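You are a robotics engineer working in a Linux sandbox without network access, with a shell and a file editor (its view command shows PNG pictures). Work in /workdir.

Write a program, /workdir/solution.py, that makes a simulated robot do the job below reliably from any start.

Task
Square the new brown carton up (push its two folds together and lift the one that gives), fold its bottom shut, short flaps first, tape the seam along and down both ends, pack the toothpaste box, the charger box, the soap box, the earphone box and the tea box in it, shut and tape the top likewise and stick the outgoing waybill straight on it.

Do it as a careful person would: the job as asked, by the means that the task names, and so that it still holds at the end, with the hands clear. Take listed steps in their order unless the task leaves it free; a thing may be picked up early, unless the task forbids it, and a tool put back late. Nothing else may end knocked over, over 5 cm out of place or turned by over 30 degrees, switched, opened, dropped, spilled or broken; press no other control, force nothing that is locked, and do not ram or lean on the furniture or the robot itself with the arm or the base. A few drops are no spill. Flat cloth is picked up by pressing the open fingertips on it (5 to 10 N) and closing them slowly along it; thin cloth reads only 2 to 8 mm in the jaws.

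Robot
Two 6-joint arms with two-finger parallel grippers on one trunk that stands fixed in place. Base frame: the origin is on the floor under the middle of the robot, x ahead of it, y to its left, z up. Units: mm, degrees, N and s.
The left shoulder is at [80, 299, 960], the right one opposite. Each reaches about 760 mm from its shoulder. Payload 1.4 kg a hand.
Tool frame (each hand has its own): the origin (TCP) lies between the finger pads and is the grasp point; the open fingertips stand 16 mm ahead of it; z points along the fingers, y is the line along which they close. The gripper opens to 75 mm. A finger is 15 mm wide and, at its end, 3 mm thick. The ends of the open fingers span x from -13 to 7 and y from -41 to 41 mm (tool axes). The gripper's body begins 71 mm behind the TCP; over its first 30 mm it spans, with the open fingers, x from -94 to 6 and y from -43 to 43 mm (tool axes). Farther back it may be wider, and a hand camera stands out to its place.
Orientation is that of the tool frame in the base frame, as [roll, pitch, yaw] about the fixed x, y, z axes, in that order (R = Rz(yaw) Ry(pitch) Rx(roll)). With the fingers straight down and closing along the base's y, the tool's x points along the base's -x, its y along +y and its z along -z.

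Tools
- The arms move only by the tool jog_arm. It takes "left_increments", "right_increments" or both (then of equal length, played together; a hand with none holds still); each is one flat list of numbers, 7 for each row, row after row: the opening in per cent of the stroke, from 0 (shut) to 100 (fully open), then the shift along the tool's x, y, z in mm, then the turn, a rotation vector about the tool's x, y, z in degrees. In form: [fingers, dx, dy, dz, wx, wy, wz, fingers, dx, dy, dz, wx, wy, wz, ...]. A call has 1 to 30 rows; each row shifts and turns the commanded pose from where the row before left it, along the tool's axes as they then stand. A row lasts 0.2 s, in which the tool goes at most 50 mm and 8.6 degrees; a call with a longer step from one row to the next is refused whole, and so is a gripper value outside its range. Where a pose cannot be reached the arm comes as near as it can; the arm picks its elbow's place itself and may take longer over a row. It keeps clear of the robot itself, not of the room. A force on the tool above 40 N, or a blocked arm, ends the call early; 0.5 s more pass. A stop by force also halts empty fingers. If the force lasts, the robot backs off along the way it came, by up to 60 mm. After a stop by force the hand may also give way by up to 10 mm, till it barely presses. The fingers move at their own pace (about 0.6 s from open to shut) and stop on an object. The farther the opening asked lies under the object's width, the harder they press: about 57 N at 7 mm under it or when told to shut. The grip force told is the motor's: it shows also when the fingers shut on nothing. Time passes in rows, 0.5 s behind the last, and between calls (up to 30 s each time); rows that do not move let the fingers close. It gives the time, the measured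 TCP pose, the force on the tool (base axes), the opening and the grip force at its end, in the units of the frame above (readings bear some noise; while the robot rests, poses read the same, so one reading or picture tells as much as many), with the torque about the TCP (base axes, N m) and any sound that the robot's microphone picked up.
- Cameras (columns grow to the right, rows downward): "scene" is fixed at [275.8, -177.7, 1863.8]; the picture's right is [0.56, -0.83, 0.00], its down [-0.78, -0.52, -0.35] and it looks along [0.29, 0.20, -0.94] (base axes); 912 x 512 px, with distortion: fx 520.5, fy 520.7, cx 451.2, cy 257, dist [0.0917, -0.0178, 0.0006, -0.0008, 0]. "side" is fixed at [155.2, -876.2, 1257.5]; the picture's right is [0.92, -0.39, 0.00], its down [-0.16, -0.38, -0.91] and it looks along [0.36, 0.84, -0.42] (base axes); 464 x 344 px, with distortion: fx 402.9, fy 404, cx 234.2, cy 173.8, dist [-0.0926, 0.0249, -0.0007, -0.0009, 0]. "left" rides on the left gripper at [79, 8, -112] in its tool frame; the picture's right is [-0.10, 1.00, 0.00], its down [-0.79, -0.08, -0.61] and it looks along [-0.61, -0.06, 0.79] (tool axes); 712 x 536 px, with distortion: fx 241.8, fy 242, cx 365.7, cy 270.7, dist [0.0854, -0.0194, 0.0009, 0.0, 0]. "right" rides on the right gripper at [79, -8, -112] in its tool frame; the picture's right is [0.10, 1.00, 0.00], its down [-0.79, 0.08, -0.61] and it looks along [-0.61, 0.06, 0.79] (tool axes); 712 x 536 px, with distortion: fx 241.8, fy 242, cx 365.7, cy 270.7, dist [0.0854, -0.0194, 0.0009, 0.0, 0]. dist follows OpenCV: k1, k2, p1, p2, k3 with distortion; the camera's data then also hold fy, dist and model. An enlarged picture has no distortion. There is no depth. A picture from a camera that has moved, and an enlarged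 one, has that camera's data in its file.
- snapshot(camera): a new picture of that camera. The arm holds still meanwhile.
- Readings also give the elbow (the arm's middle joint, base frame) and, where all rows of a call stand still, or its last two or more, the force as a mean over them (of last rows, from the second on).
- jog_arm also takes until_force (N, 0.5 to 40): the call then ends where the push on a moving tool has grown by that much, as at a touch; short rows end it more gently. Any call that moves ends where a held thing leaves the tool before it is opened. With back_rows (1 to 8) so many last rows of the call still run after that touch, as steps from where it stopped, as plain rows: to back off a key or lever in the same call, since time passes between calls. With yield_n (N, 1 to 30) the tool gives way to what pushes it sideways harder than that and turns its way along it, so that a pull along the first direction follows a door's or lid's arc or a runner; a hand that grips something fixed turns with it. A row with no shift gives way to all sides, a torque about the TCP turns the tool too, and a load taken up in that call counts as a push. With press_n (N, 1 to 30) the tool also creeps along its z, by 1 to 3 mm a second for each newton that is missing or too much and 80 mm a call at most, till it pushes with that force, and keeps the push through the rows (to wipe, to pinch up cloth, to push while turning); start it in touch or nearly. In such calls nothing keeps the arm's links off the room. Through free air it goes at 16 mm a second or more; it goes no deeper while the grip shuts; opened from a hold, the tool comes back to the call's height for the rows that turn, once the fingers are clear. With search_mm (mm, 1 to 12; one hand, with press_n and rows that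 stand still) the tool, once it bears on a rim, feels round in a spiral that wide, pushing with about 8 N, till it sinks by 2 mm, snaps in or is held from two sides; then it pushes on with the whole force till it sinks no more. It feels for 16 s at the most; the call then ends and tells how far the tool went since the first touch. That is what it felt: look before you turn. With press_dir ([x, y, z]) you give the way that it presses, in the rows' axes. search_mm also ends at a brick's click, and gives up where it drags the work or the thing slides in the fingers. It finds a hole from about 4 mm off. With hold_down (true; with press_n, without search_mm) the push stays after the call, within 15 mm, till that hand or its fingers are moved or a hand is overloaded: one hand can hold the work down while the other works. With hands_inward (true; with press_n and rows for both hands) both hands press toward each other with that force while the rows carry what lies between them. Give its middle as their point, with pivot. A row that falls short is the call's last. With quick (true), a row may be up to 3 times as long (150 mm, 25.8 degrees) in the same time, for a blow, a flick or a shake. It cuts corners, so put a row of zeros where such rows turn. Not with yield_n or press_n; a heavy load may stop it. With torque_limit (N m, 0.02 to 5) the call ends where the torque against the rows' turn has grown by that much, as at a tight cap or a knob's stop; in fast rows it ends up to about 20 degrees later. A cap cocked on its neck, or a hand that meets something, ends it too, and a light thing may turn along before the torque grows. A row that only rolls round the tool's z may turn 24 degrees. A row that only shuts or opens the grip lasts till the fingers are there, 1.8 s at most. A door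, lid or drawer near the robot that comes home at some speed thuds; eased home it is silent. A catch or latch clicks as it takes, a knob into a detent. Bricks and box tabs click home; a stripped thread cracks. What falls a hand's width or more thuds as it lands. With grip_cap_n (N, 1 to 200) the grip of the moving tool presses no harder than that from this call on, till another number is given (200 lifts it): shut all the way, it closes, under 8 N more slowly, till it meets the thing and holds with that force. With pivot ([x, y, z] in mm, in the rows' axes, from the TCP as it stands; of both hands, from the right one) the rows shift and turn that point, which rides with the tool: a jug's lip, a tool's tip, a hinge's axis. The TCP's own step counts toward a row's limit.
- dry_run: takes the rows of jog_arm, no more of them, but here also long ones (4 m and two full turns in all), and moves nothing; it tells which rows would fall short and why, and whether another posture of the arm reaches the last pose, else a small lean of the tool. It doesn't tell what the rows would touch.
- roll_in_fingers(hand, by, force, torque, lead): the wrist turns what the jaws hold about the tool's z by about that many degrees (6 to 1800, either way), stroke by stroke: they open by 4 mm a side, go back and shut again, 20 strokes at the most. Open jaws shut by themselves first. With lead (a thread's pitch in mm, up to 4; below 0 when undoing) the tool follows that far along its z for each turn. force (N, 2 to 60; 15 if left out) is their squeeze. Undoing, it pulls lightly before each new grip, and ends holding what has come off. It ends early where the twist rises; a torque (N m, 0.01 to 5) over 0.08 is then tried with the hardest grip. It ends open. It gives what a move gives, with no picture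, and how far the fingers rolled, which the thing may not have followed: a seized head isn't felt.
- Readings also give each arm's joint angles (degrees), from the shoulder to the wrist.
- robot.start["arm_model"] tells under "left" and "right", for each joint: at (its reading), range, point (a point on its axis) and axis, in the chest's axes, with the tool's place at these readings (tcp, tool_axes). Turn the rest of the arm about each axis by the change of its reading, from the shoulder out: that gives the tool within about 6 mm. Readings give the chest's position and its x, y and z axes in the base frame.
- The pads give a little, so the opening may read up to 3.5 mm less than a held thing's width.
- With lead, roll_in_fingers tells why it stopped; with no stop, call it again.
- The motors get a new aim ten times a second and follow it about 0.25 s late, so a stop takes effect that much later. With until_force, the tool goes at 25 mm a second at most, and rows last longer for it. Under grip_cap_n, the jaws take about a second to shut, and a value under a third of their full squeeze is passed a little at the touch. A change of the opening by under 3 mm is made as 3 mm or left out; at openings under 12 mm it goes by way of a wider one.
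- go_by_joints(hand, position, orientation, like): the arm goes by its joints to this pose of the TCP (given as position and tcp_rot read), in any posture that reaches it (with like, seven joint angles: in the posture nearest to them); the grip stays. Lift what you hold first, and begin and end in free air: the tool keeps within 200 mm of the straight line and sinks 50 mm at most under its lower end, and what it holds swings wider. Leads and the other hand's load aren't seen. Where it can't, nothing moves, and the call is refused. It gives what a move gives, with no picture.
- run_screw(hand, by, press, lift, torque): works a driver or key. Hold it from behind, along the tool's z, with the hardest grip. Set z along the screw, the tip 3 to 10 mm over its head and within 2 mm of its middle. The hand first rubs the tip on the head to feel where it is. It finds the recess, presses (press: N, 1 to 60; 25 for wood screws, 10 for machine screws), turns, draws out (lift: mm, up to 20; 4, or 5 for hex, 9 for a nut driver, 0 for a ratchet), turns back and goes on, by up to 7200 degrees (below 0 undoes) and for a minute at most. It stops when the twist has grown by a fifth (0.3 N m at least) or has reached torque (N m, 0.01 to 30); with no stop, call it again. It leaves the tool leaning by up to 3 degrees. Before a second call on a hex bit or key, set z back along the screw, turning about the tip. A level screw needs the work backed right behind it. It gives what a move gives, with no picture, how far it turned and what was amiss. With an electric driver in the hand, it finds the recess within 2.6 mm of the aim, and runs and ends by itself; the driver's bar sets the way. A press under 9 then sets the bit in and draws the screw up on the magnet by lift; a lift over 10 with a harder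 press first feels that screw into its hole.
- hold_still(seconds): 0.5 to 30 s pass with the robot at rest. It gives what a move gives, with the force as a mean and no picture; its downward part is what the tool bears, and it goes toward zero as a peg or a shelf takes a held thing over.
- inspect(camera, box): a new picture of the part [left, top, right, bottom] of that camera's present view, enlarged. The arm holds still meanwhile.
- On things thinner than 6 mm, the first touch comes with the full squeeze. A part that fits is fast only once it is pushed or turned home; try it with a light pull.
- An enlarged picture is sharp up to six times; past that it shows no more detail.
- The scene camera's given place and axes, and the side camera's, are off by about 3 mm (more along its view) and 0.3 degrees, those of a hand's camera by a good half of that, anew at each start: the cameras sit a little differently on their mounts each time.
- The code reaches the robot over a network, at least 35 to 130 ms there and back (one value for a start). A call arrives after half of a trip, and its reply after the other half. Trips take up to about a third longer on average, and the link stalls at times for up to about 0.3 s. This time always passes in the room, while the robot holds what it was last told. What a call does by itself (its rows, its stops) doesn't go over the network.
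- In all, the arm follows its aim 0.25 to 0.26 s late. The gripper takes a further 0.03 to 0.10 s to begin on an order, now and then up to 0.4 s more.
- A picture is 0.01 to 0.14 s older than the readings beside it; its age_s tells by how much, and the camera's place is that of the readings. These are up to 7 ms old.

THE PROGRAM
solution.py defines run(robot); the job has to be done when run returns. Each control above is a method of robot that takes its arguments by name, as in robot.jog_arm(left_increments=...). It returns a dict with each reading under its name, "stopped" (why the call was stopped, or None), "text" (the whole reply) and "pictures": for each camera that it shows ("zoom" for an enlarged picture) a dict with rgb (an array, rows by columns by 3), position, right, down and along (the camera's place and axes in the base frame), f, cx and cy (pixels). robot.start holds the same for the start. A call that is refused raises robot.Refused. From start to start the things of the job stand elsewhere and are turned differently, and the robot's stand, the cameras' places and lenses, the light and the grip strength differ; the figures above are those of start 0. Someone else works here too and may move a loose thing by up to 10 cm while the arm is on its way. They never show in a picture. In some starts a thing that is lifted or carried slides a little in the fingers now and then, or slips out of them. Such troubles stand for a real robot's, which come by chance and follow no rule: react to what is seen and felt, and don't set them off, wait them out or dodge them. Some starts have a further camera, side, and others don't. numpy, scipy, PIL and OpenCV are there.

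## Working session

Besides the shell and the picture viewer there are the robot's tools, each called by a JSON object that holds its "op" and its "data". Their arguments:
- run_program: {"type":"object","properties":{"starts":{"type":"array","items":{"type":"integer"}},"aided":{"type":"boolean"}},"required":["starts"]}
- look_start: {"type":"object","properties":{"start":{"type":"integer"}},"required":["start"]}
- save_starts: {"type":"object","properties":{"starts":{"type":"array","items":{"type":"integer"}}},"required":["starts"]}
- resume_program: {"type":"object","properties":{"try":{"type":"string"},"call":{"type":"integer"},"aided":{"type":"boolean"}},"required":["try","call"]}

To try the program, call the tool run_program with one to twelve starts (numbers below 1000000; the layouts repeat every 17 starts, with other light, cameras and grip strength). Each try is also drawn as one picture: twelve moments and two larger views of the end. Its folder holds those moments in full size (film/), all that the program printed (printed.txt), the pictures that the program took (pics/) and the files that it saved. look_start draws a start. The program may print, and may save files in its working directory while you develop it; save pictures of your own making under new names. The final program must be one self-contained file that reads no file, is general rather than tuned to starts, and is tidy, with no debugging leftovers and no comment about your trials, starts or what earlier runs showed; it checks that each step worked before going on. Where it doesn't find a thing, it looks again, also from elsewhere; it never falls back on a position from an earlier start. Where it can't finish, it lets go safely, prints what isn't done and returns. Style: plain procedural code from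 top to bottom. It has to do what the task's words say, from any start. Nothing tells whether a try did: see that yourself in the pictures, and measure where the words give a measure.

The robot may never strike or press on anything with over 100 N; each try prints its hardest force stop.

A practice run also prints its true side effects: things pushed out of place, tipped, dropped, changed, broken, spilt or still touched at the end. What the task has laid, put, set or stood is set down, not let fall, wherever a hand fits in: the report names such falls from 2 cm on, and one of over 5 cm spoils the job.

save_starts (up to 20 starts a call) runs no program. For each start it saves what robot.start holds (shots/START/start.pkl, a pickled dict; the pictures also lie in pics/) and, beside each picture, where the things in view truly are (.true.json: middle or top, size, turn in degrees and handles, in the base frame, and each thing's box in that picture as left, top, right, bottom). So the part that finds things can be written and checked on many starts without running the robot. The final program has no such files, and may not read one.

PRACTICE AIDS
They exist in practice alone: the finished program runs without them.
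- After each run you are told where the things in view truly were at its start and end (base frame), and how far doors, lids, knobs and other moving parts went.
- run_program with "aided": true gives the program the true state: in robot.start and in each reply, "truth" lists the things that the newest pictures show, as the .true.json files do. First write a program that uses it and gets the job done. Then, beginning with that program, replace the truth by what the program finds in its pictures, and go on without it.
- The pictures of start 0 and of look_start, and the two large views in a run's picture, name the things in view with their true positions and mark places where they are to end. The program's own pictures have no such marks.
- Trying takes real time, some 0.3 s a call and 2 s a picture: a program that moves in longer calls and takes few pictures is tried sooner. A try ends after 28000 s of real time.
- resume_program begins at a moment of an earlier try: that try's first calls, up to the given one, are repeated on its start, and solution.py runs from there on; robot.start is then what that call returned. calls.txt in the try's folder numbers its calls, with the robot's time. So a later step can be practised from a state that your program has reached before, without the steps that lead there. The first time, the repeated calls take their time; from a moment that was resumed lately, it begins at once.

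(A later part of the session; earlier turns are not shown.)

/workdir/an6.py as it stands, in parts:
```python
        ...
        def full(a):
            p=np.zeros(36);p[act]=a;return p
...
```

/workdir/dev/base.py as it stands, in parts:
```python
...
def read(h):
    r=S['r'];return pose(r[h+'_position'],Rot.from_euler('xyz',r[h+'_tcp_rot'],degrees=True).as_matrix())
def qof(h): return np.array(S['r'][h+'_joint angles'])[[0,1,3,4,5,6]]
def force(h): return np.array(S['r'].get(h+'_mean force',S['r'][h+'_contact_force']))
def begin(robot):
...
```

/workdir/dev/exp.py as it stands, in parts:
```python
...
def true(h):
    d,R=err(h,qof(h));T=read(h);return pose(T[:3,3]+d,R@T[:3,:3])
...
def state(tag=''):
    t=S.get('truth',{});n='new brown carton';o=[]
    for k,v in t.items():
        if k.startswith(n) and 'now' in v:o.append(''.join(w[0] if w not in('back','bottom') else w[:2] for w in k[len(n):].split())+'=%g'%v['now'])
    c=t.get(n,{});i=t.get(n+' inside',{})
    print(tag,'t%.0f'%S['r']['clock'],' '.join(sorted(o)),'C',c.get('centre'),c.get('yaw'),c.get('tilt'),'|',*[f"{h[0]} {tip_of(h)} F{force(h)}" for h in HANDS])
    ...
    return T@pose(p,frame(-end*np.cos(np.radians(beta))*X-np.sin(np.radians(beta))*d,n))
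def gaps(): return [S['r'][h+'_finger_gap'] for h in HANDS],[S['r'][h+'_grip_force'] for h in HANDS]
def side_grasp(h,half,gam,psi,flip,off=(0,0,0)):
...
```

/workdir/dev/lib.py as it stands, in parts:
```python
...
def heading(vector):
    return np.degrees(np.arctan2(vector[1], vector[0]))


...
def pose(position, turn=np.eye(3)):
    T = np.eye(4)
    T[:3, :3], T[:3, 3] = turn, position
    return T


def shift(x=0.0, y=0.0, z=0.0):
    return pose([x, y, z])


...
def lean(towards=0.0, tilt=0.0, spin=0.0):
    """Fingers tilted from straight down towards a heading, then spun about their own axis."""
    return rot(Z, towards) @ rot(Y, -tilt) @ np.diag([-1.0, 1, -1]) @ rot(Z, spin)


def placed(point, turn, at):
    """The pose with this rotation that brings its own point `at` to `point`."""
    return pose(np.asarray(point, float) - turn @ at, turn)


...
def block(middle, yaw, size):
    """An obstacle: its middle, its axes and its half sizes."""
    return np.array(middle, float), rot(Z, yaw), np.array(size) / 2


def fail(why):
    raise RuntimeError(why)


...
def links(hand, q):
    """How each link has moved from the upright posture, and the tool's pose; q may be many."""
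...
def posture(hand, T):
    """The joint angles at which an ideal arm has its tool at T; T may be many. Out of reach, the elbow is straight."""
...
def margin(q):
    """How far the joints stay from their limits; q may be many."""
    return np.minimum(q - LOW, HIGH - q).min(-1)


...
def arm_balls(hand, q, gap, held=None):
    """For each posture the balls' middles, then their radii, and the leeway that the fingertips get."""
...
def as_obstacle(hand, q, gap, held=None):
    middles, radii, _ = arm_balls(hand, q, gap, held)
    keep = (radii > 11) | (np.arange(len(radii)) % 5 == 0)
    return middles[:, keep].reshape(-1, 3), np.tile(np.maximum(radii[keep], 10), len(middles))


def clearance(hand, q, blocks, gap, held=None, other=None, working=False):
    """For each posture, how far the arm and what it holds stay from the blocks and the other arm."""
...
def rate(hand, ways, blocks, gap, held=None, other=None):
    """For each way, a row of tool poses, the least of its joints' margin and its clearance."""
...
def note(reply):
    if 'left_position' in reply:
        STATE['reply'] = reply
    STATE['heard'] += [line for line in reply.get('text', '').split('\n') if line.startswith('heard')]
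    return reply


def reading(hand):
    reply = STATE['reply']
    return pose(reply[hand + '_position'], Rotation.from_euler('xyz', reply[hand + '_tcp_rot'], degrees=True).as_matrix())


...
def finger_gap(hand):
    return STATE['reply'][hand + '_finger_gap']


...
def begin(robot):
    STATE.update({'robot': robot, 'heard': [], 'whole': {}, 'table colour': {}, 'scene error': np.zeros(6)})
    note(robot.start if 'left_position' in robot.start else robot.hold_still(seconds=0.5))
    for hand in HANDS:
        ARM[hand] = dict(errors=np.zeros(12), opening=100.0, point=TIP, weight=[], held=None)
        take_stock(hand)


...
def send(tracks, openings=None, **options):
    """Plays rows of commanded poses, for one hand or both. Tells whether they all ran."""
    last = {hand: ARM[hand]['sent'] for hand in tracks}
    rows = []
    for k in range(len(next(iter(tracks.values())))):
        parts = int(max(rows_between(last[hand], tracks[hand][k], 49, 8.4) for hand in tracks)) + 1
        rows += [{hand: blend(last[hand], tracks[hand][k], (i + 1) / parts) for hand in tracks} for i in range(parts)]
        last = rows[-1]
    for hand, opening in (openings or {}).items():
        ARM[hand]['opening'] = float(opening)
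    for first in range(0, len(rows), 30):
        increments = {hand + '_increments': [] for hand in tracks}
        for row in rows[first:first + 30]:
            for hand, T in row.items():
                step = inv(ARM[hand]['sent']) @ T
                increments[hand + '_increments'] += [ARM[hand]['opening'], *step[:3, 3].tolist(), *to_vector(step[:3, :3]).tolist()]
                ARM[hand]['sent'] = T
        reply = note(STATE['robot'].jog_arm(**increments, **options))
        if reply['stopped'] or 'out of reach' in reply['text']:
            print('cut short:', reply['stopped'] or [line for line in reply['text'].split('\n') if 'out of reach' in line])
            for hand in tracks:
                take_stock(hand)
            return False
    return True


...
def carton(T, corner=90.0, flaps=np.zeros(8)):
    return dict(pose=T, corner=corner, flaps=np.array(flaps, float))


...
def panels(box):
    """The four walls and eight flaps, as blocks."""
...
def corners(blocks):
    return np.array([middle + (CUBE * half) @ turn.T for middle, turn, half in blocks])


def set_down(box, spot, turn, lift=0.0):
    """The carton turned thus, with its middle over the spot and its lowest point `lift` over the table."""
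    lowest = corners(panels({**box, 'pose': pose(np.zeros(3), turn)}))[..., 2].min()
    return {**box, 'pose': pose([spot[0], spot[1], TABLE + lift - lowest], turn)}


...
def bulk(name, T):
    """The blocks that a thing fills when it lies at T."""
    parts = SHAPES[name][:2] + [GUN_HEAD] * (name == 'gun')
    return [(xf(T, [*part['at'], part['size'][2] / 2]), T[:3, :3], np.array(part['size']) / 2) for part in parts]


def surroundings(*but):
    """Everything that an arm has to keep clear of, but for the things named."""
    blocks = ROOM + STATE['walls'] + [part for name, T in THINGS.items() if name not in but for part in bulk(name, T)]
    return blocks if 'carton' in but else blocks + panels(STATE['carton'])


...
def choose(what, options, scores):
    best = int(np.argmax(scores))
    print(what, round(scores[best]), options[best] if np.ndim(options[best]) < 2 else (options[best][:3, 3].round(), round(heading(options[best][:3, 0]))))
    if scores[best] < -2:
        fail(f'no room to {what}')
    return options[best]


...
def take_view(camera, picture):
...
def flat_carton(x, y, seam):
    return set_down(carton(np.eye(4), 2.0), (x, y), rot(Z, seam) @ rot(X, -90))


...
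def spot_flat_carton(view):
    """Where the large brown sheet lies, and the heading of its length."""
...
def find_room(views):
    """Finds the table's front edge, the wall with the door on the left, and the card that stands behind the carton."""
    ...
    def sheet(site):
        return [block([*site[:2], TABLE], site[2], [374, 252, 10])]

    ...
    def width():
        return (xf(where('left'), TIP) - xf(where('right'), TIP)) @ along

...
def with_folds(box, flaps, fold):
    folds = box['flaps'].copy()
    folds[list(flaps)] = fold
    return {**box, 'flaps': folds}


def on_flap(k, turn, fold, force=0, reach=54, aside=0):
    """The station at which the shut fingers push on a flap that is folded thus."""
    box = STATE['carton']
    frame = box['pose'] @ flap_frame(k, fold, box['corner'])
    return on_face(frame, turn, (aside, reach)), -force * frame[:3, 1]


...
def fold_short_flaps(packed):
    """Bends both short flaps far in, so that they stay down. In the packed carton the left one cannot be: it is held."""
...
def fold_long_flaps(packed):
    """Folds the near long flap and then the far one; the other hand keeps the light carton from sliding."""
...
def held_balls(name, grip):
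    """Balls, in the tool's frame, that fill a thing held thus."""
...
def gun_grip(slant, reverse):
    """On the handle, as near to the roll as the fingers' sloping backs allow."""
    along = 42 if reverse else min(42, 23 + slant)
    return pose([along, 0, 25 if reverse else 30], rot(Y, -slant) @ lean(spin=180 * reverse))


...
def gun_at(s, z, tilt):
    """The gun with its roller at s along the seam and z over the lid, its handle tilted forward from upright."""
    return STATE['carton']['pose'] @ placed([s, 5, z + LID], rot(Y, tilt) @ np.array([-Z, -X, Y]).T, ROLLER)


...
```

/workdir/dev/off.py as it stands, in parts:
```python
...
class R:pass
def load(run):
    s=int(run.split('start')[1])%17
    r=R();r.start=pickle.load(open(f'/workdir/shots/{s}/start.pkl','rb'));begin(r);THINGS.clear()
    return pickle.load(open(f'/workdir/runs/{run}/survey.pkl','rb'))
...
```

View /workdir/view/m.png

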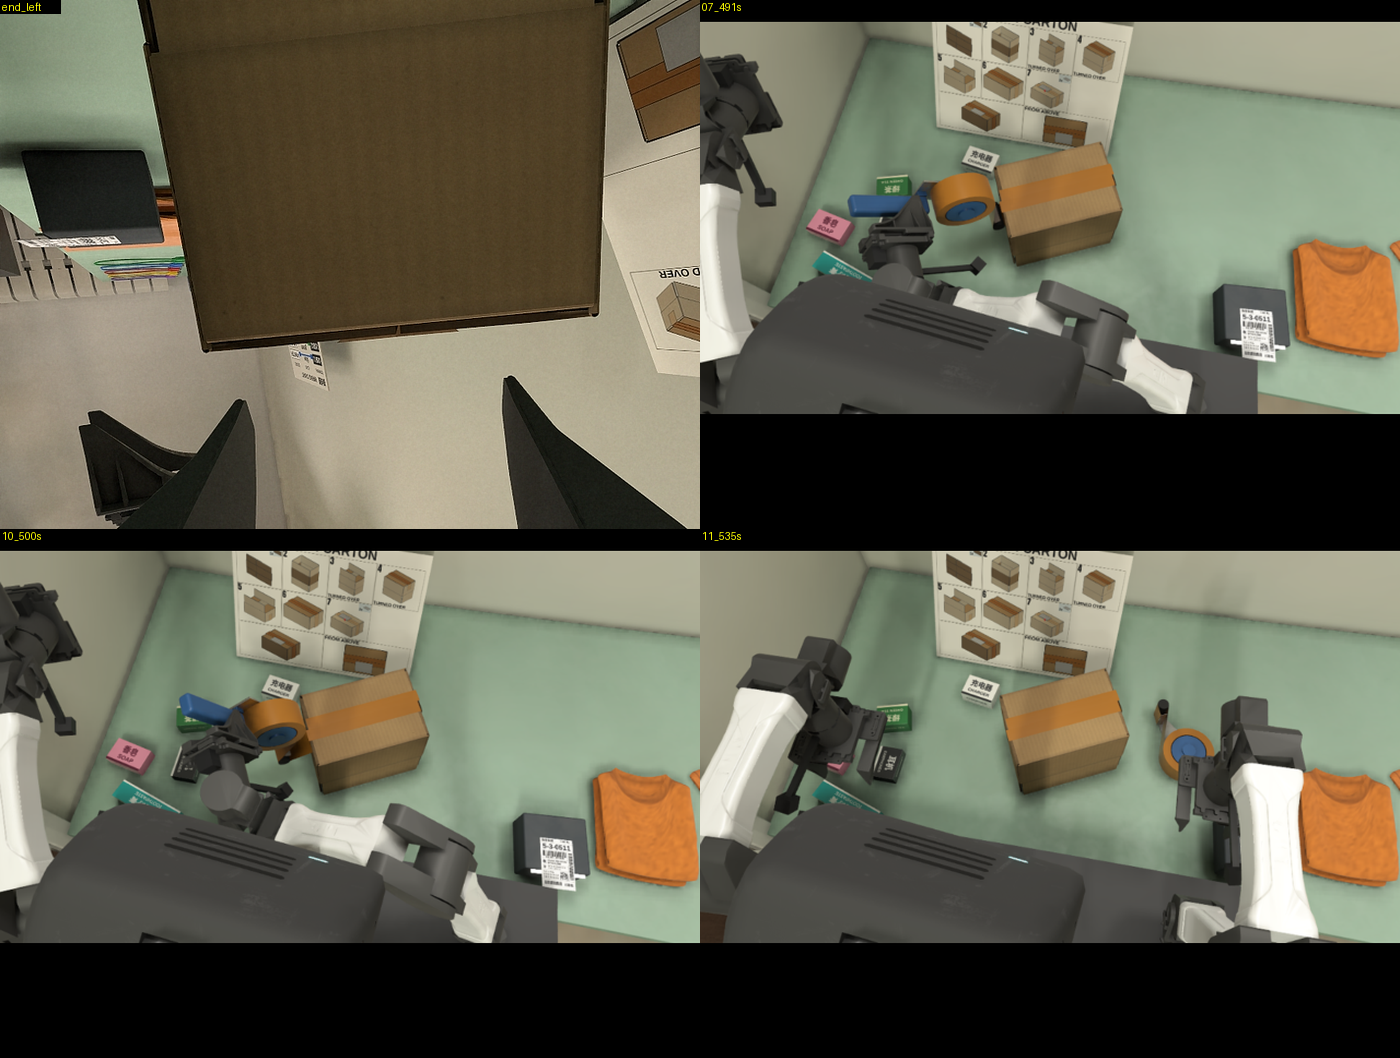

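```bash
cd /workdir; cat > t14.py <<'E'
import sys; sys.path.insert(0,'/workdir/dev')
from off import *
import pickle, itertools
a,t,s=pickle.load(open('runs/062_start9/state.pkl','rb'));ARM.update(a);THINGS.update(t);STATE.update(s)
print(STATE['gun'][0].round(2), STATE['front'])
FAR=[(100,12,50),(135,0,54),(126,-15,54),(126,-55,54),(126,-55,30)]
for zc in (875,804):
  for x,y,seam in [(390,-20,108),(390,-50,108),(390,-80,108),(420,-20,108),(420,-50,108),(390,-50,100),(390,-80,100),(390,-50,116),(390,-80,116),(450,-20,108),(450,-50,116)]:
    STATE['carton']=carton(pose([x,y,zc],rot(Z,seam)),90,[90]*4+[0]*4 if zc>850 else [90]*8)
    C=STATE['carton']['pose']
    sl=(0,5,10,15,20,25)
    sc=[rate('right',[[gun_at(*at)@gun_grip(k,True) for at in TAPE_WAY]],ROOM,22)[0] for k in sl]
    k=sl[int(np.argmax(sc))];grip=gun_grip(k,True)
    other=as_obstacle('right',posture('right',np.array([gun_at(*at)@grip for at in FAR])),22,held_balls('gun',grip))
    opts=[(ss,yy,tw,tl,sp) for ss in(-40,0,40) for yy in(-62,0,62) for tw in range(-180,180,45) for tl in(0,15,30) if tl or not tw for sp in range(-180,180,45)]
    W=[[C@placed([o[0],o[1],LID+h],rot(Z,-seam)@lean(o[2],o[3],o[4]),TIP) for h in(0,40)] for o in opts]
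    r=rate('left',W,ROOM,0,None,other);b=np.argsort(-r)[:2]
    print(zc,x,y,seam,'right',k,round(max(sc)),'left',[(opts[i],round(r[i])) for i in b])
E
head -30 dev/off.py; time python3 t14.py
```

```text
import sys; sys.path.insert(0,'/workdir/dev')
from aid import *
class R:pass
def load(run):
    s=int(run.split('start')[1])%17
    r=R();r.start=pickle.load(open(f'/workdir/shots/{s}/start.pkl','rb'));begin(r);THINGS.clear()
    return pickle.load(open(f'/workdir/runs/{run}/survey.pkl','rb'))
def sheet(ims,cols,w,name='view/m.png'):
    ims=[cv2.resize(np.asarray(i).astype('u1'),(w,int(w*ims[0].shape[0]/ims[0].shape[1])),interpolation=cv2.INTER_AREA) for i in ims];ims+=[ims[0]*0]*(-len(ims)%cols)
    Image.fromarray(np.vstack([np.hstack(ims[i:i+cols]) for i in range(0,len(ims),cols)])).save('/workdir/'+name)
def overlay(v,blocks=(),lines=None):
    im=np.ascontiguousarray(v['rgb']).copy()
    for C in corners(blocks) if len(blocks) else ():
        for a in range(8):
            for b in(1,2,4):
                if not a&b:
                    u=project(v,np.linspace(C[a],C[a+b],6))
                    if (np.abs(u)<3000).all():cv2.polylines(im,[(u*16).astype('i4')],False,(0,255,255),1,cv2.LINE_AA,4)
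    if lines is not None:
        for u in project(v,xf(view_pose(v),lines*100)):cv2.circle(im,tuple(u.round().astype(int)),2,(255,0,0),-1)
    return im
def loadcal(run):
    spot,views,tr=load(run);p,e,a=pickle.load(open('/workdir/view/cal.pkl','rb'))[run];STATE['scene error']=e
    for h in HANDS:ARM[h]['errors']=a[h]
    return p,views,tr
def rest(path):
    s=int(path.split('start')[1].split('/')[0])%17
    r=R();r.start=pickle.load(open(f'/workdir/shots/{s}/start.pkl','rb'));THINGS.clear();restore(r,path)
def thing_blocks(): return [b for n,T in THINGS.items() for b in bulk(n,T)]
def ortho(v,z=TABLE+30,xs=np.arange(800,100,-3),ys=np.arange(650,-650,-3)):
[[ 1.  0.  0. 42.]
 [ 0. -1.  0.  0.]
 [ 0.  0. -1. 25.]
 [ 0.  0.  0.  1.]] 140
875 390 -20 108 right 0 21 left [((40, 62, 45, 30, -135), 0), ((-40, 62, 0, 15, -180), 0)]
875 390 -50 108 right 0 22 left [((40, -62, 0, 15, 0), 0), ((40, 62, 0, 15, -180), 0)]
875 390 -80 108 right 0 22 left [((-40, 62, -45, 30, 135), 0), ((0, 0, 0, 15, -45), -1)]
875 420 -20 108 right 0 28 left [((40, 62, -135, 15, 0), 0), ((40, 62, 45, 15, -180), -1)]
875 420 -50 108 right 0 27 left [((40, -62, -45, 15, 45), 0), ((0, 62, -90, 15, 0), 0)]
875 390 -50 100 right 0 18 left [((0, 62, -135, 30, -180), 0), ((0, 62, 0, 15, 45), -1)]
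875 390 -80 100 right 0 18 left [((-40, 62, 0, 15, -180), 0), ((40, -62, 0, 15, -45), 0)]
875 390 -50 116 right 0 28 left [((40, -62, -90, 15, 0), 0), ((40, 62, 0, 0, -45), 0)]
875 390 -80 116 right 0 28 left [((0, 62, 0, 30, 45), 0), ((-40, 62, -45, 15, 135), -1)]
875 450 -20 108 right 0 31 left [((40, 0, -90, 15, -180), 0), ((40, 62, 45, 30, -135), -1)]
875 450 -50 116 right 0 38 left [((40, -62, -45, 15, -135), -1), ((0, 62, 0, 15, -45), -1)]
804 390 -20 108 right 0 9 left [((0, 0, 0, 0, 90), 0), ((40, -62, -135, 15, -180), 0)]
804 390 -50 108 right 5 15 left [((40, 0, -135, 30, -45), 0), ((40, 62, 0, 15, -180), 0)]
804 390 -80 108 right 10 19 left [((-40, 62, -45, 30, 135), 0), ((40, 62, 45, 30, 0), 0)]
804 420 -20 108 right 5 22 left [((0, 0, -135, 15, 0), 0), ((40, 0, -135, 15, 135), 0)]
804 420 -50 108 right 10 21 left [((40, 62, 45, 15, 90), 0), ((0, 62, 45, 30, -135), 0)]
804 390 -50 100 right 10 14 left [((40, 0, 0, 0, 45), 0), ((40, 62, -180, 15, -45), 0)]
804 390 -80 100 right 10 14 left [((0, 62, 45, 15, 0), 0), ((-40, 62, 0, 0, -180), -1)]
804 390 -50 116 right 10 23 left [((0, -62, 0, 15, 45), 0), ((40, 62, -180, 15, 135), 0)]
804 390 -80 116 right 10 23 left [((-40, -62, -90, 30, 0), 0), ((-40, 62, -45, 15, 135), -1)]
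804 450 -20 108 right 5 27 left [((40, 0, 45, 30, 45), 0), ((40, 0, -90, 15, -180), 0)]
804 450 -50 116 right 5 34 left [((-40, 62, -90, 15, 45), 0), ((40, -62, 0, 15, 0), 0)]
real	0m5.942s
user	0m5.722s
sys	0m0.317s
```

```bash
cd /workdir; cat > t14.py <<'E'
import sys; sys.path.insert(0,'/workdir/dev')
from off import *
import pickle, itertools
a,t,s=pickle.load(open('runs/062_start9/state.pkl','rb'));ARM.update(a);THINGS.update(t);STATE.update(s)
FAR=[(100,12,50),(135,0,54),(126,-15,54),(126,-55,54),(126,-55,30)]
for zc in (875,804):
  for x,y,seam in [(390,-20,108),(390,-80,108),(390,-140,108),(420,-80,108),(390,-80,100),(390,-140,100),(390,-80,116),(390,-140,116),(450,-20,108),(450,-80,116),(420,-80,125),(420,-140,125),(420,-20,125)]:
    STATE['carton']=carton(pose([x,y,zc],rot(Z,seam)),90,[90]*4+[0]*4 if zc>850 else [90]*8)
    C=STATE['carton']['pose']
    sl=(0,5,10,15,20,25)
    sc=[rate('right',[[gun_at(*at)@gun_grip(k,True) for at in TAPE_WAY]],ROOM,22)[0] for k in sl]
    k=sl[int(np.argmax(sc))];grip=gun_grip(k,True)
    other=as_obstacle('right',posture('right',np.array([gun_at(*at)@grip for at in FAR])),22,held_balls('gun',grip))
    opts=[(ss,yy,tw,tl,sp) for ss in(-40,0,40) for yy in(-62,0,62) for tw in range(-180,180,45) for tl in(0,15,30,45) if tl or not tw for sp in range(-180,180,45)]
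    W=np.array([C@placed([o[0],o[1],LID],rot(Z,-seam)@lean(o[2],o[3],o[4]),TIP) for o in opts])
    q=posture('left',W);ok=np.flatnonzero(margin(q)>10)
    r=np.concatenate([clearance('left',q[ok[i:i+50]],[],0,None,other) for i in range(0,len(ok),50)]);b=np.argsort(-r)[:1]
    m,rad,_=arm_balls('left',q[ok[b[0]]],0);d=np.linalg.norm(m[0][:,None]-other[0],axis=2)-rad[:,None]-other[1];i,j=np.unravel_index(d.argmin(),d.shape)
    print(zc,x,y,seam,'right',k,round(max(sc)),'left',[(opts[ok[i]],round(r[i])) for i in b],len(rad)-i,m[0][i].round(),other[0][j].round())
E
time python3 t14.py
```

```text
875 390 -20 108 right 0 21 left [((40, 62, -45, 30, 45), -23)] 2 [  81.  270. 1091.] [ 133.  215. 1093.]
875 390 -80 108 right 0 22 left [((40, 62, -45, 30, 45), -25)] 6 [ 160.  126. 1193.] [ 196.  134. 1154.]
875 390 -140 108 right 0 24 left [((40, -62, -45, 30, -90), -36)] 55 [ 370.  -49. 1052.] [ 355.  -41. 1059.]
875 420 -80 108 right 0 27 left [((40, 62, -45, 30, 45), -25)] 6 [ 179.  120. 1190.] [ 177.  110. 1116.]
875 390 -80 100 right 0 18 left [((40, 62, 0, 30, -45), -20)] 5 [ 193.   81. 1187.] [ 160.   71. 1116.]
875 390 -140 100 right 5 19 left [((40, 62, -45, 30, -45), -39)] 66 [ 343.  -38. 1060.] [ 369.  -37. 1059.]
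875 390 -80 116 right 0 28 left [((0, 0, -90, 45, 0), -31)] 61 [ 366.  -11. 1013.] [348.  -0. 987.]
875 390 -140 116 right 0 30 left [((40, -62, -90, 45, -135), -28)] 7 [ 259.  186. 1156.] [ 241.  169. 1122.]
875 450 -20 108 right 0 31 left [((40, 62, 0, 30, 0), -14)] 6 [ 207.  132. 1193.] [ 188.  101. 1116.]
875 450 -80 116 right 0 37 left [((40, 62, -45, 30, 45), -38)] 6 [ 200.  106. 1184.] [ 228.  105. 1154.]
875 420 -80 125 right 5 37 left [((40, -62, -90, 45, -135), -15)] 57 [ 390.   42. 1065.] [ 357.    4. 1059.]
875 420 -140 125 right 10 34 left [((40, -62, -90, 45, -90), -10)] 57 [ 366.   23. 1024.] [ 314.    7. 1022.]
875 420 -20 125 right 0 37 left [((0, -62, -45, 30, -90), -24)] 6 [ 271.  193. 1179.] [ 253.  222. 1148.]
804 390 -20 108 right 0 9 left [((40, 62, -45, 30, 45), -7)] 2 [  88.  260. 1089.] [ 133.  215. 1022.]
804 390 -80 108 right 10 19 left [((40, 62, 0, 30, -45), -21)] 2 [  98.  235. 1080.] [ 135.  180. 1039.]
804 390 -140 108 right 10 20 left [((40, 62, 0, 30, -45), -18)] 5 [ 202.   11. 1130.] [ 137.    6. 1083.]
804 420 -80 108 right 10 22 left [((0, 62, -45, 30, -45), -21)] 2 [ 117.  231. 1072.] [ 165.  180. 1039.]
804 390 -80 100 right 10 14 left [((0, 62, -45, 30, -45), -24)] 6 [ 198.  117. 1156.] [ 168.   99. 1089.]
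804 390 -140 100 right 10 15 left [((40, 62, 0, 15, -45), -23)] 6 [ 217.   52. 1141.] [ 165.   39. 1087.]
804 390 -80 116 right 10 23 left [((40, -62, -90, 45, 0), -8)] 2 [ 139.  254. 1071.] [ 141.  195. 1031.]
804 390 -140 116 right 10 24 left [((40, -62, -90, 45, -45), -8)] 6 [ 308.  132. 1119.] [ 262.  125. 1077.]
804 450 -20 108 right 5 27 left [((40, 62, 0, 30, 0), -5)] 5 [ 244.   90. 1142.] [ 176.   68. 1081.]
804 450 -80 116 right 5 33 left [((40, 62, 0, 30, 0), -8)] 6 [ 223.   68. 1142.] [ 231.  115. 1089.]
804 420 -80 125 right 10 32 left [((40, -62, -90, 45, 0), 2)] 69 [424.  14. 985.] [357.   4. 988.]
804 420 -140 125 right 15 30 left [((40, -62, -90, 45, -45), 11)] 7 [ 283.  159. 1125.] [ 253.  102. 1077.]
804 420 -20 125 right 5 33 left [((40, -62, -90, 45, 0), -8)] 2 [ 143.  267. 1072.] [ 149.  215. 1025.]
real	0m5.514s
user	0m5.253s
sys	0m0.433s
```

```bash
cd /workdir; cat > t14.py <<'E'
import sys; sys.path.insert(0,'/workdir/dev')
from off import *
import pickle, itertools
a,t,s=pickle.load(open('runs/062_start9/state.pkl','rb'));ARM.update(a);THINGS.update(t);STATE.update(s)
FAR=[(100,12,50),(135,0,54),(126,-55,54),(126,-55,30)]
NEAR=[(-150,-50,0),(-125,0,0),(-80,12,7),(-30,12,17)]
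def best(W,other,gap):
    q=posture('left',W);ok=np.flatnonzero(margin(q)>10)
    if not len(ok):return 0,-99
    r=np.concatenate([clearance('left',q[ok[i:i+50]],[],gap,None,other) for i in range(0,len(ok),50)]);b=np.argmax(r);return ok[b],round(r[b])
for seam in (120,130,140,150,160):
  for x,y in [(400,-20),(400,-70),(450,30),(450,-20),(450,-70),(500,-20),(500,-70)]:
   out=[]
   for zc in (875,804):
    STATE['carton']=carton(pose([x,y,zc],rot(Z,seam)),90,[90]*4+[0]*4 if zc>850 else [90]*8)
    C=STATE['carton']['pose']
    sl=(0,5,10,15,20,25)
    sc=[rate('right',[[gun_at(*at)@gun_grip(k,True) for at in TAPE_WAY]],ROOM,22)[0] for k in sl]
    k=sl[int(np.argmax(sc))];grip=gun_grip(k,True)
    ob=lambda way:as_obstacle('right',posture('right',np.array([gun_at(*at)@grip for at in way])),22,held_balls('gun',grip))
    opts=[(ss,yy,tw,tl,sp) for ss in(-40,20,80) for yy in(-62,0,62) for tw in range(-135,91,45) for tl in(0,20,40) if tl or not tw for sp in range(-180,180,45)]
    W=np.array([C@placed([o[0],o[1],LID],rot(Z,-seam)@lean(o[2],o[3],o[4]),TIP) for o in opts])
    b,r=best(W,ob(FAR),0)
    o2=[(tw,tl,sp) for tw in(180,210,240,150) for tl in(20,30,40,50) for sp in(0,)]
    b2,r2=best(np.array([C@placed([45,0,LID+5],lean(o[0],o[1],180-o[0]),TIP) for o in o2]),ob(NEAR),55)
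    out+=['| R',k,round(max(sc)),'far',opts[b],r,'near',o2[b2][:2],r2]
   print(seam,x,y,*out)
E
time python3 t14.py
```

```text
120 400 -20 | R 0 33 far (80, -62, -90, 40, 0) -26 near (180, 50) 26 | R 0 24 far (80, -62, -90, 40, -180) -4 near (180, 50) 26
120 400 -70 | R 0 33 far (80, -62, -90, 40, -135) -23 near (180, 50) 26 | R 5 27 far (80, -62, -90, 40, -45) 7 near (180, 50) 26
120 450 30 | R 0 36 far (20, 62, 0, 40, 0) -24 near (180, 50) 26 | R 0 26 far (20, 62, 0, 40, 0) -11 near (180, 50) 26
120 450 -20 | R 0 39 far (20, 62, 0, 40, 0) -27 near (180, 50) 26 | R 5 36 far (20, 62, 0, 40, 0) -12 near (180, 50) 26
120 450 -70 | R 5 37 far (20, -62, -45, 40, 0) -34 near (180, 50) 26 | R 10 33 far (80, -62, -90, 40, -45) -11 near (180, 50) 26
120 500 -20 | R 10 37 far (80, 62, -90, 20, 45) -40 near (180, 50) 26 | R 10 36 far (20, 62, 0, 40, 0) -19 near (180, 50) 26
120 500 -70 | R 5 39 far (80, -62, -45, 40, 0) -41 near (180, 50) 26 | R 10 37 far (80, 62, 0, 20, 90) -26 near (180, 50) 26
130 400 -20 | R 5 37 far (80, -62, -90, 40, -180) -5 near (180, 50) 26 | R 15 28 far (80, -62, -90, 40, -180) -2 near (180, 50) 26
130 400 -70 | R 5 37 far (80, -62, -90, 40, -45) 0 near (180, 50) 26 | R 15 29 far (80, -62, -90, 40, -45) 16 near (180, 50) 26
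130 450 30 | R 5 39 far (80, -62, -90, 40, -180) -24 near (180, 50) 26 | R 0 28 far (80, -62, -90, 40, -180) 2 near (180, 50) 26
130 450 -20 | R 5 41 far (80, -62, -90, 40, -180) -8 near (180, 50) 26 | R 10 38 far (80, -62, -90, 40, -180) 13 near (180, 50) 26
130 450 -70 | R 10 40 far (80, -62, -90, 40, -90) -6 near (180, 50) 26 | R 15 36 far (80, -62, -90, 40, -45) 18 near (180, 50) 26
130 500 -20 | R 5 40 far (80, -62, -45, 20, 0) -29 near (180, 50) 26 | R 15 38 far (80, -62, -90, 40, -180) -2 near (180, 50) 26
130 500 -70 | R 10 43 far (80, -62, -90, 40, -135) -19 near (180, 50) 26 | R 15 39 far (80, -62, -90, 40, -90) -6 near (180, 50) 26
140 400 -20 | R 5 32 far (80, -62, -90, 40, -180) 20 near (180, 50) 26 | R 15 27 far (80, -62, -90, 40, -180) 19 near (180, 50) 26
140 400 -70 | R 5 27 far (-40, -62, -90, 40, -135) 30 near (180, 50) 26 | R 15 22 far (20, -62, -90, 40, -45) 31 near (180, 50) 26
140 450 30 | R 10 42 far (80, -62, -90, 40, -180) -16 near (180, 50) 26 | R 10 35 far (80, -62, -90, 40, 0) -4 near (180, 50) 26
140 450 -20 | R 10 43 far (80, -62, -90, 40, -180) 17 near (180, 50) 26 | R 20 39 far (80, -62, -90, 40, -180) 22 near (180, 50) 26
140 450 -70 | R 20 40 far (80, -62, -90, 40, -45) 26 near (180, 50) 26 | R 25 36 far (80, -62, -90, 40, -45) 26 near (180, 50) 26
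140 500 -20 | R 10 40 far (80, -62, -90, 40, -180) 13 near (180, 50) 26 | R 20 40 far (80, -62, -90, 40, -180) 22 near (180, 50) 26
140 500 -70 | R 15 38 far (80, -62, -90, 40, -90) 14 near (180, 50) 26 | R 25 39 far (80, -62, -90, 40, -45) 26 near (180, 50) 26
150 400 -20 | R 5 25 far (20, -62, -90, 40, -45) 50 near (180, 50) 26 | R 10 18 far (20, -62, -90, 40, -45) 51 near (180, 50) 26
150 400 -70 | R 10 19 far (-40, -62, -90, 40, -45) 82 near (180, 50) 26 | R 15 12 far (-40, -62, -90, 40, -45) 82 near (180, 50) 26
150 450 30 | R 10 39 far (80, -62, -90, 40, -180) 23 near (180, 50) 26 | R 20 38 far (80, -62, -90, 40, -180) 23 near (180, 50) 26
150 450 -20 | R 15 34 far (-40, -62, -90, 40, -135) 39 near (180, 50) 26 | R 25 36 far (-40, -62, -90, 40, -90) 42 near (180, 50) 26
150 450 -70 | R 20 28 far (20, -62, -90, 40, -45) 52 near (180, 50) 26 | R 25 25 far (-40, -62, -90, 40, 0) 59 near (180, 50) 26
150 500 -20 | R 5 29 far (20, -62, -90, 40, -180) 43 near (180, 50) 26 | R 15 29 far (20, -62, -90, 40, -180) 47 near (180, 50) 26
150 500 -70 | R 10 22 far (80, -62, -90, 40, -45) 27 near (180, 50) 26 | R 20 22 far (20, -62, -90, 40, -45) 52 near (180, 50) 26
160 400 -20 | R 10 17 far (-40, -62, -90, 40, -45) 91 near (180, 50) 26 | R 15 13 far (-40, -62, -90, 40, -45) 91 near (180, 50) 26
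160 400 -70 | R 25 19 far (-40, -62, -90, 40, -45) 91 near (180, 50) 26 | R 25 11 far (-40, -62, -90, 40, -45) 91 near (180, 50) 26
160 450 30 | R 10 27 far (-40, -62, -90, 40, -180) 70 near (180, 50) 26 | R 20 28 far (-40, -62, -90, 40, -180) 70 near (180, 50) 26
160 450 -20 | R 15 19 far (-40, -62, -90, 40, 0) 72 near (180, 50) 26 | R 25 20 far (-40, -62, -90, 40, -45) 91 near (180, 50) 26
160 450 -70 | R 15 12 far (-40, -62, -90, 40, 0) 72 near (180, 50) 26 | R 25 10 far (-40, -62, -90, 40, -45) 91 near (180, 50) 26
160 500 -20 | R 0 15 far (20, -62, -90, 40, -45) 57 near (180, 50) 26 | R 10 13 far (20, -62, -90, 40, -45) 57 near (180, 50) 26
160 500 -70 | R 5 8 far (-40, -62, -45, 40, 0) 35 near (180, 50) 26 | R 15 5 far (20, -62, -90, 40, -45) 57 near (180, 50) 26
real	0m6.799s
user	0m6.457s
sys	0m0.516s
```

```bash
cd /workdir; ls runs/*/survey.pkl runs/*/surveyed.pkl; cat t12.py | head -40; ls shots/0 shots/0/pics; python3 - <<'E'
import json,glob
for s in range(17):
    f=glob.glob(f'shots/{s}/pics/*scene.true.json')[0];t=json.load(open(f))
    t=t if isinstance(t,list) else t.get('things',t)
    if s==0:print([x['name'] for x in t])
E
```

```text
runs/046_start0/survey.pkl
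runs/046_start9/survey.pkl
runs/047_start11/survey.pkl
runs/047_start16/survey.pkl
runs/047_start5/survey.pkl
runs/050_start0/surveyed.pkl
runs/050_start16/surveyed.pkl
runs/050_start9/surveyed.pkl
runs/055_start0/surveyed.pkl
runs/055_start9/surveyed.pkl
import sys; sys.path.insert(0,'/workdir/dev')
from off import *
rest('059_start9/state')
L={0:(545,-448,-69,325),1:(537,-392,-95,320),2:(380,-389,-87,325),3:(311,-490,-94,225),4:(386,-434,-78,270),5:(340,-455,-90,200),6:(353,-494,-83,270),7:(471,-422,-103,200),8:(274,-367,-85,170),9:(217,-445,-86,170),10:(457,-440,-91,265),11:(359,-446,-64,265),12:(390,-505,-90,255),13:(379,-427,-78,280),14:(390,-405,-90,225),15:(456,-478,-85,225),16:(490,-405,-90,325)}
for s,(x,y,a,f) in L.items():
    THINGS.clear();THINGS['feeder']=pose([x,y,750],rot(Z,a+90))@shift(36);STATE['front']=f;STATE['walls']=STATE['walls'][:2]
    w=work_site();STATE['carton']=set_down(STATE['carton'],w[:2],rot(Z,w[2]));t=time.time();print(s,end=' ')
    try:gun_stand()
    except RuntimeError as e:print(e)
print(time.time()-t)
shots/0:
pics
start.pkl

shots/0/pics:
000_left.json
000_left.png
000_left.true.json
000_right.json
000_right.png
000_right.true.json
000_scene.json
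000_scene.png
000_scene.true.json
000_side.json
000_side.png
000_side.true.json
['new brown carton', 'toothpaste box', 'new brown carton inside', 'charger box', 'soap box', 'earphone box', 'tea box', 'outgoing waybill', 'new brown carton front bottom flap', 'new brown carton left bottom flap', 'new brown carton back bottom flap', 'new brown carton left wall', 'new brown carton right bottom flap', 'door lever', 'new brown carton left top flap', 'new brown carton back wall']
```

```bash
cd /workdir; cat > t15.py <<'E'
import sys; sys.path.insert(0,'/workdir/dev')
from off import *
import json,glob
L={}
for s in range(17):
    r=R();r.start=pickle.load(open(f'shots/{s}/start.pkl','rb'));STATE.clear();begin(r);THINGS.clear()
    tr={}
    for f in glob.glob(f'shots/{s}/pics/*.true.json'):
        t=json.load(open(f));t=t if isinstance(t,list) else t.get('things',t);tr.update({x['name']:x for x in t})
    v=take_view('scene',r.start['pictures']['scene'])
    c=tr['new brown carton'];az=(c['yaw']+45)%90+45
    mid=np.array(c['centre'][:2])-75*np.array([cos(az),sin(az)])
    STATE['carton']=flat_carton(*mid,az)
    views=[v]+[take_view(h,r.start['pictures'][h]) for h in HANDS]
    find_room(views)
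    th={}
    for n in BOXES:
        if n in tr:th[n]=pose([*tr[n]['centre'][:2],TABLE],rot(Z,tr[n]['yaw']))
    g=tr.get('blue tape gun')
    if g:
        a=g['yaw'];h=np.array(g['handles'][0][:2]);d=np.array(g['centre'][:2])-h
        if d@[cos(a),sin(a)]<0:a+=180
        th['gun']=pose([*h,TABLE],rot(Z,a))
    w=tr.get('outgoing waybill')
    if w:th['feeder']=pose([*w['centre'][:2],TABLE],rot(Z,w['yaw']+90))@shift(36)
    L[s]=dict(things=th,walls=STATE['walls'],front=STATE['front'],left=STATE['left'],flat=(*mid,az))
    cd=STATE['walls'][2];foot=cd[0]-cd[1]@[50,0,170]
    print(s,'front',STATE['front'],'left',STATE['left'],'flat',np.r_[mid,az].round(),'card',foot[:2].round(),round(heading(cd[1][:,1])),round(cd[2][1]),'miss',[n for n in SHAPES if n not in th],[k for k in tr if 'carton' not in k and not k.endswith('box') and k not in('blue tape gun','outgoing waybill','door lever','label feeder')])
pickle.dump(L,open('dev/layouts.pkl','wb'))
E
python3 t15.py
```

```text
0 front 312 left 532 flat [533.  29. 112.] card [804.  80.] 84 211 miss ['gun'] []Traceback (most recent call last):
  File "/workdir/t15.py", line 11, in <module>
    c=tr['new brown carton'];az=(c['yaw']+45)%90+45
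      ~~^^^^^^^^^^^^^^^^^^^^
KeyError: 'new brown carton'
```

```bash
cd /workdir; python3 - <<'E'
import re
s=open('t15.py').read()
s=s.replace("""    c=tr['new brown carton'];az=(c['yaw']+45)%90+45
    mid=np.array(c['centre'][:2])-75*np.array([cos(az),sin(az)])
""","""    sp=spot_flat_carton(v)
    if sp is None:
        c=[x for k,x in tr.items() if 'carton' in k];sp=[*np.mean([x['centre'][:2] for x in c],0),90];print('guess',end=' ')
    mid,az=np.array(sp[:2]),sp[2]
""")
open('t15.py','w').write(s)
E
python3 t15.py
```

```text
0 front 312 left 532 flat [532.  23. 111.] card [804.  80.] 84 211 miss ['gun'] []
1 front 260 left 588 flat [529.  62.  77.] card [764. 200.] 82 208 miss [] []
2 front 308 left 600 flat [504.  82.  89.] card [796.  68.] 89 210 miss ['gun'] []
3 front 220 left 488 flat [386. -45. 109.] card [706. -60.] 90 210 miss [] []
4 front 224 left 548 flat [423.  21. 103.] card [698. -38.] 91 216 miss ['gun'] []
5 front 172 left 488 flat [345. -17.  90.] card [632. -32.] 90 214 miss ['gun'] []
6 front 272 left 492 flat [432.  -9. 107.] card [782.   4.] 84 211 miss [] []
7 front 180 left 588 flat [340.  46.  81.] card [646.  -2.] 74 216 miss ['gun'] []
8 front 172 left 592 flat [349.  56.  79.] card [672.  44.] 96 211 miss ['gun'] []
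9 front 152 left 560 flat [319.  41. 103.] card [626. 100.] 90 210 miss ['gun'] []
10 front 264 left 548 flat [472.  39.  91.] card [778.  38.] 90 208 miss ['gun'] []
11 front 220 left 548 flat [382.   2.  76.] card [660. 166.] 88 216 miss ['gun'] []
12 front 220 left 444 flat [397. -74.  90.] card [682. -82.] 90 216 miss ['gun'] []
13 front 264 left 540 flat [409.  47. 103.] card [796. 120.] 88 210 miss ['gun'] []
14 front 216 left 544 flat [404.  41.  90.] card [688.  34.] 90 208 miss ['gun'] []
15 front 220 left 488 flat [396. -19.  97.] card [682.  42.] 93 212 miss ['gun'] []
16 front 304 left 548 flat [500.  40.  90.] card [786.  26.] 90 212 miss ['gun'] []
```

```bash
cd /workdir; cat > dev/fake.py <<'E'
from off import *
import copy
LAY=pickle.load(open('/workdir/dev/layouts.pkl','rb'))
GUNS={}
class Fake:
    class Refused(Exception):pass
    def __init__(s):
        s.T={h:PARKED[h].copy() for h in HANDS};s.gap={h:75. for h in HANDS};s.t=0;s.n=0;s.width={h:0 for h in HANDS};s.start=s.reply()
    def reply(s):
        r=dict(stopped=None,text='',clock=s.t)
        for h in HANDS:
            T=links(h,ARM[h]['q'])[1] if h in ARM and s.n else s.T[h]
            r.update({h+'_position':T[:3,3],h+'_tcp_rot':Rotation.from_matrix(T[:3,:3]).as_euler('xyz',degrees=True),h+'_finger_gap':s.gap[h],h+'_contact_force':np.zeros(3),h+'_grip_force':0})
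        return r
    def jog_arm(s,**k):
        s.n+=1
        for h in HANDS:
            if h+'_increments' in k:
                r=np.reshape(k[h+'_increments'],(-1,7));s.gap[h]=max(r[-1,0]*.75,s.width[h]);n=len(r)
        s.t+=.2*n+.6;return s.reply()
    def hold_still(s,seconds):s.t+=seconds;return s.reply()
def fake(layout):
    STATE.clear();ARM.clear();THINGS.clear();r=Fake();begin(r);L=copy.deepcopy(LAY[layout])
    THINGS.update(L['things']);STATE.update(walls=L['walls'],front=L['front'],left=L['left'],carton=flat_carton(*L['flat']))
    if 'gun' not in THINGS:THINGS['gun']=pose([L['front']+60,L['flat'][1]-300,TABLE])
    lib.report=lambda tag:None
    lib.find_carton=lambda *a,**k:0
    lib.carton_moved=lambda:False
    def ft(name,hand):r.width[hand]=SHAPES[name][0]['size'][1]-1.5
    lib.find_thing=ft
    lib.find_near=lambda *a:0
    lib.look=lambda *a,**k:None
    LOG.clear();lib.choose=quiet_choose
    return r
LOG=[]
def quiet_choose(what,options,scores):
    b=int(np.argmax(scores));LOG.append(f'{what.split()[0]}:{scores[b]:.0f}')
    if scores[b]<-2:fail('no room to '+what)
    return options[b]
E
cat > t16.py <<'E'
import sys; sys.path.insert(0,'/workdir/dev')
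from fake import *
for site in [(390,-20,108),(420,-30,140),(450,-30,140),(420,-20,150),(450,0,150),(480,-20,145)]:
    r=fake(9);THINGS.clear();STATE['walls']=STATE['walls'][:2];lib.work_site=lambda:np.array(site,float)
    STATE['carton']=set_down({**flat_carton(375,20,90),'corner':88},(375,-30),rot(Z,90)@rot(X,-90))
    def top():STATE['carton']=set_down(carton(np.eye(4),92,[0]*4+[90]*4),site[:2],rot(Z,site[2]))
    for f in(stand_up,lambda:fold_short_flaps(False),lambda:fold_long_flaps(False),top,lambda:fold_short_flaps(True),lambda:fold_long_flaps(True)):
        try:f()
        except RuntimeError as e:LOG.append(str(e))
        if f is stand_up:STATE['carton']=set_down(carton(np.eye(4),88),site[:2],rot(Z,site[2]))
    print(site,*LOG)
E
time python3 t16.py
```

```text
(390, -20, 108) pinch:17 fold:13 fold:30 fold:17 fold:34
(420, -30, 140) pinch:11 fold:1 fold:36 fold:11 fold:36
(450, -30, 140) pinch:4 fold:-12 no room to fold the flaps fold:25 fold:10 fold:36
(420, -20, 150) pinch:10 fold:-10 no room to fold the flaps fold:35 fold:10 fold:36
(450, 0, 150) pinch:3 fold:-11 no room to fold the flaps fold:33 fold:-7 no room to fold the flaps fold:35 the left arm cannot reach [ 200.  300. 1070.]
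(480, -20, 145) pinch:-2 no room to pinch the flap fold:-10 no room to fold the flaps fold:25 fold:-9 no room to fold the flaps fold:35 the left arm cannot reach [ 200.  300. 1070.]
real	0m10.902s
user	0m10.966s
sys	0m0.112s
```

```bash
cd /workdir; cat > t17.py <<'E'
import sys; sys.path.insert(0,'/workdir/dev')
from fake import *
for site in [(390,-20,108),(420,-30,140),(450,-30,140),(420,-20,150),(450,0,150),(480,-20,145)]:
  for top in (0,1):
    r=fake(9);THINGS.clear();STATE['walls']=STATE['walls'][:2]
    STATE['carton']=set_down(carton(np.eye(4),88,[0]*4+[90*top]*4),site[:2],rot(Z,site[2]));seam=site[2]
    out=[]
    for k,hand in enumerate(HANDS):
        opts=[(off,tilt,spin,a) for off in range(-120,121,15) for tilt in (0,15,25,35,45,55) for spin in range(-180,180,30) for a in((0,-35,35) if not top else (25*SIDE[hand],))]
        folds=(-22,40,90,145)
        W=np.array([[on_flap(k,lean(seam+180*(hand=='left')+o[0],o[1],o[2]),f,aside=o[3])[0] for f in folds] for o in opts])
        states=[surroundings('carton')+panels(with_folds(STATE['carton'],(0,1),max(f,0))) for f in folds]
        sc=np.min([rate(hand,W[:,j:j+1],st,0) for j,st in enumerate(states)],0)
        out+=[hand]+[(opts[i],round(sc[i])) for i in np.argsort(-sc)[:2]]
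    print(site,top,*out)
E
time python3 t17.py
```

```text
(390, -20, 108) 0 left ((15, 15, 0, 0), 21) ((45, 15, 60, 35), 19) right ((-90, 15, -90, -35), 19) ((-60, 15, -60, -35), 18)
(390, -20, 108) 1 left ((60, 15, 60, 25.0), 23) ((30, 15, 30, 25.0), 20) right ((-60, 15, -60, -25.0), 23) ((-45, 25, -30, -25.0), 20)
(420, -30, 140) 0 left ((0, 15, 0, 0), 20) ((15, 15, 0, 0), 20) right ((-120, 25, 60, -35), 17) ((-75, 25, -60, -35), 16)
(420, -30, 140) 1 left ((60, 15, 60, 25.0), 23) ((30, 15, 30, 25.0), 20) right ((-60, 25, -30, -25.0), 16) ((-120, 15, 60, -25.0), 16)
(450, -30, 140) 0 left ((30, 25, 30, 35), 18) ((0, 15, 0, 0), 18) right ((-105, 25, -90, -35), 15) ((-75, 35, -30, -35), 5)
(450, -30, 140) 1 left ((60, 15, 60, 25.0), 22) ((30, 15, 30, 25.0), 20) right ((-105, 15, -90, -25.0), 13) ((-90, 25, -60, -25.0), 10)
(420, -20, 150) 0 left ((0, 15, 0, 0), 20) ((15, 15, 0, 0), 19) right ((-105, 25, -90, -35), 12) ((-90, 25, -60, -35), 8)
(420, -20, 150) 1 left ((60, 15, 60, 25.0), 21) ((30, 15, 30, 25.0), 20) right ((-105, 15, -90, -25.0), 11) ((-90, 25, -60, -25.0), 10)
(450, 0, 150) 0 left ((0, 15, 0, 0), 20) ((15, 15, 0, 0), 18) right ((-90, 35, -60, -35), 1) ((-90, 55, 150, 35), -1)
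(450, 0, 150) 1 left ((60, 15, 60, 25.0), 22) ((30, 15, 30, 25.0), 20) right ((-90, 25, -60, -25.0), 10) ((-105, 25, -90, -25.0), 7)
(480, -20, 145) 0 left ((30, 25, 30, 35), 18) ((45, 25, 30, 35), 17) right ((-90, 35, -60, -35), 1) ((-120, 25, -120, -35), -1)
(480, -20, 145) 1 left ((30, 15, 30, 25.0), 20) ((30, 25, 30, 25.0), 18) right ((-105, 25, -90, -25.0), 7) ((-90, 25, -60, -25.0), 5)
real	0m28.517s
user	0m28.552s
sys	0m0.136s
```

```bash
cd /workdir; cat > t18.py <<'E'
import sys; sys.path.insert(0,'/workdir/dev')
from fake import *
ims=[]
for s in range(17):
    fake(s);im=np.full((400,600,3),255,'u1');px=lambda P:np.c_[300-P[...,1].ravel()/2,450-P[...,0].ravel()/2].astype('i4')
    def draw(blocks,c):
        for C in corners(blocks):cv2.polylines(im,[cv2.convexHull(px(C))],True,c,1)
    for n,T in THINGS.items():draw(bulk(n,T),(0,0,255) if n!='gun' or 'gun' in LAY[s]['things'] else (200,200,255))
    draw(panels(STATE['carton'])[:4]+panels(STATE['carton'])[4:],(200,160,100))
    x=max(420,STATE['front']+115);B=[block([x,-50,TABLE],140,[227,157,10])];draw(B,(255,0,0))
    cd=STATE['walls'][2];foot=cd[0]-cd[1]@[50,0,170];cv2.polylines(im,[px(np.array([foot+cd[1][:,1]*k*cd[2][1] for k in(-1,1)]))],False,(0,120,0),2)
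    cv2.line(im,(0,int(450-STATE['front']/2)),(600,int(450-STATE['front']/2)),(0,0,0));cv2.putText(im,str(s),(10,40),0,1.2,(0,0,0),2)
    ims.append(im)
sheet(ims,5,320)
E
python3 t18.py
```

```text
(no output)
```

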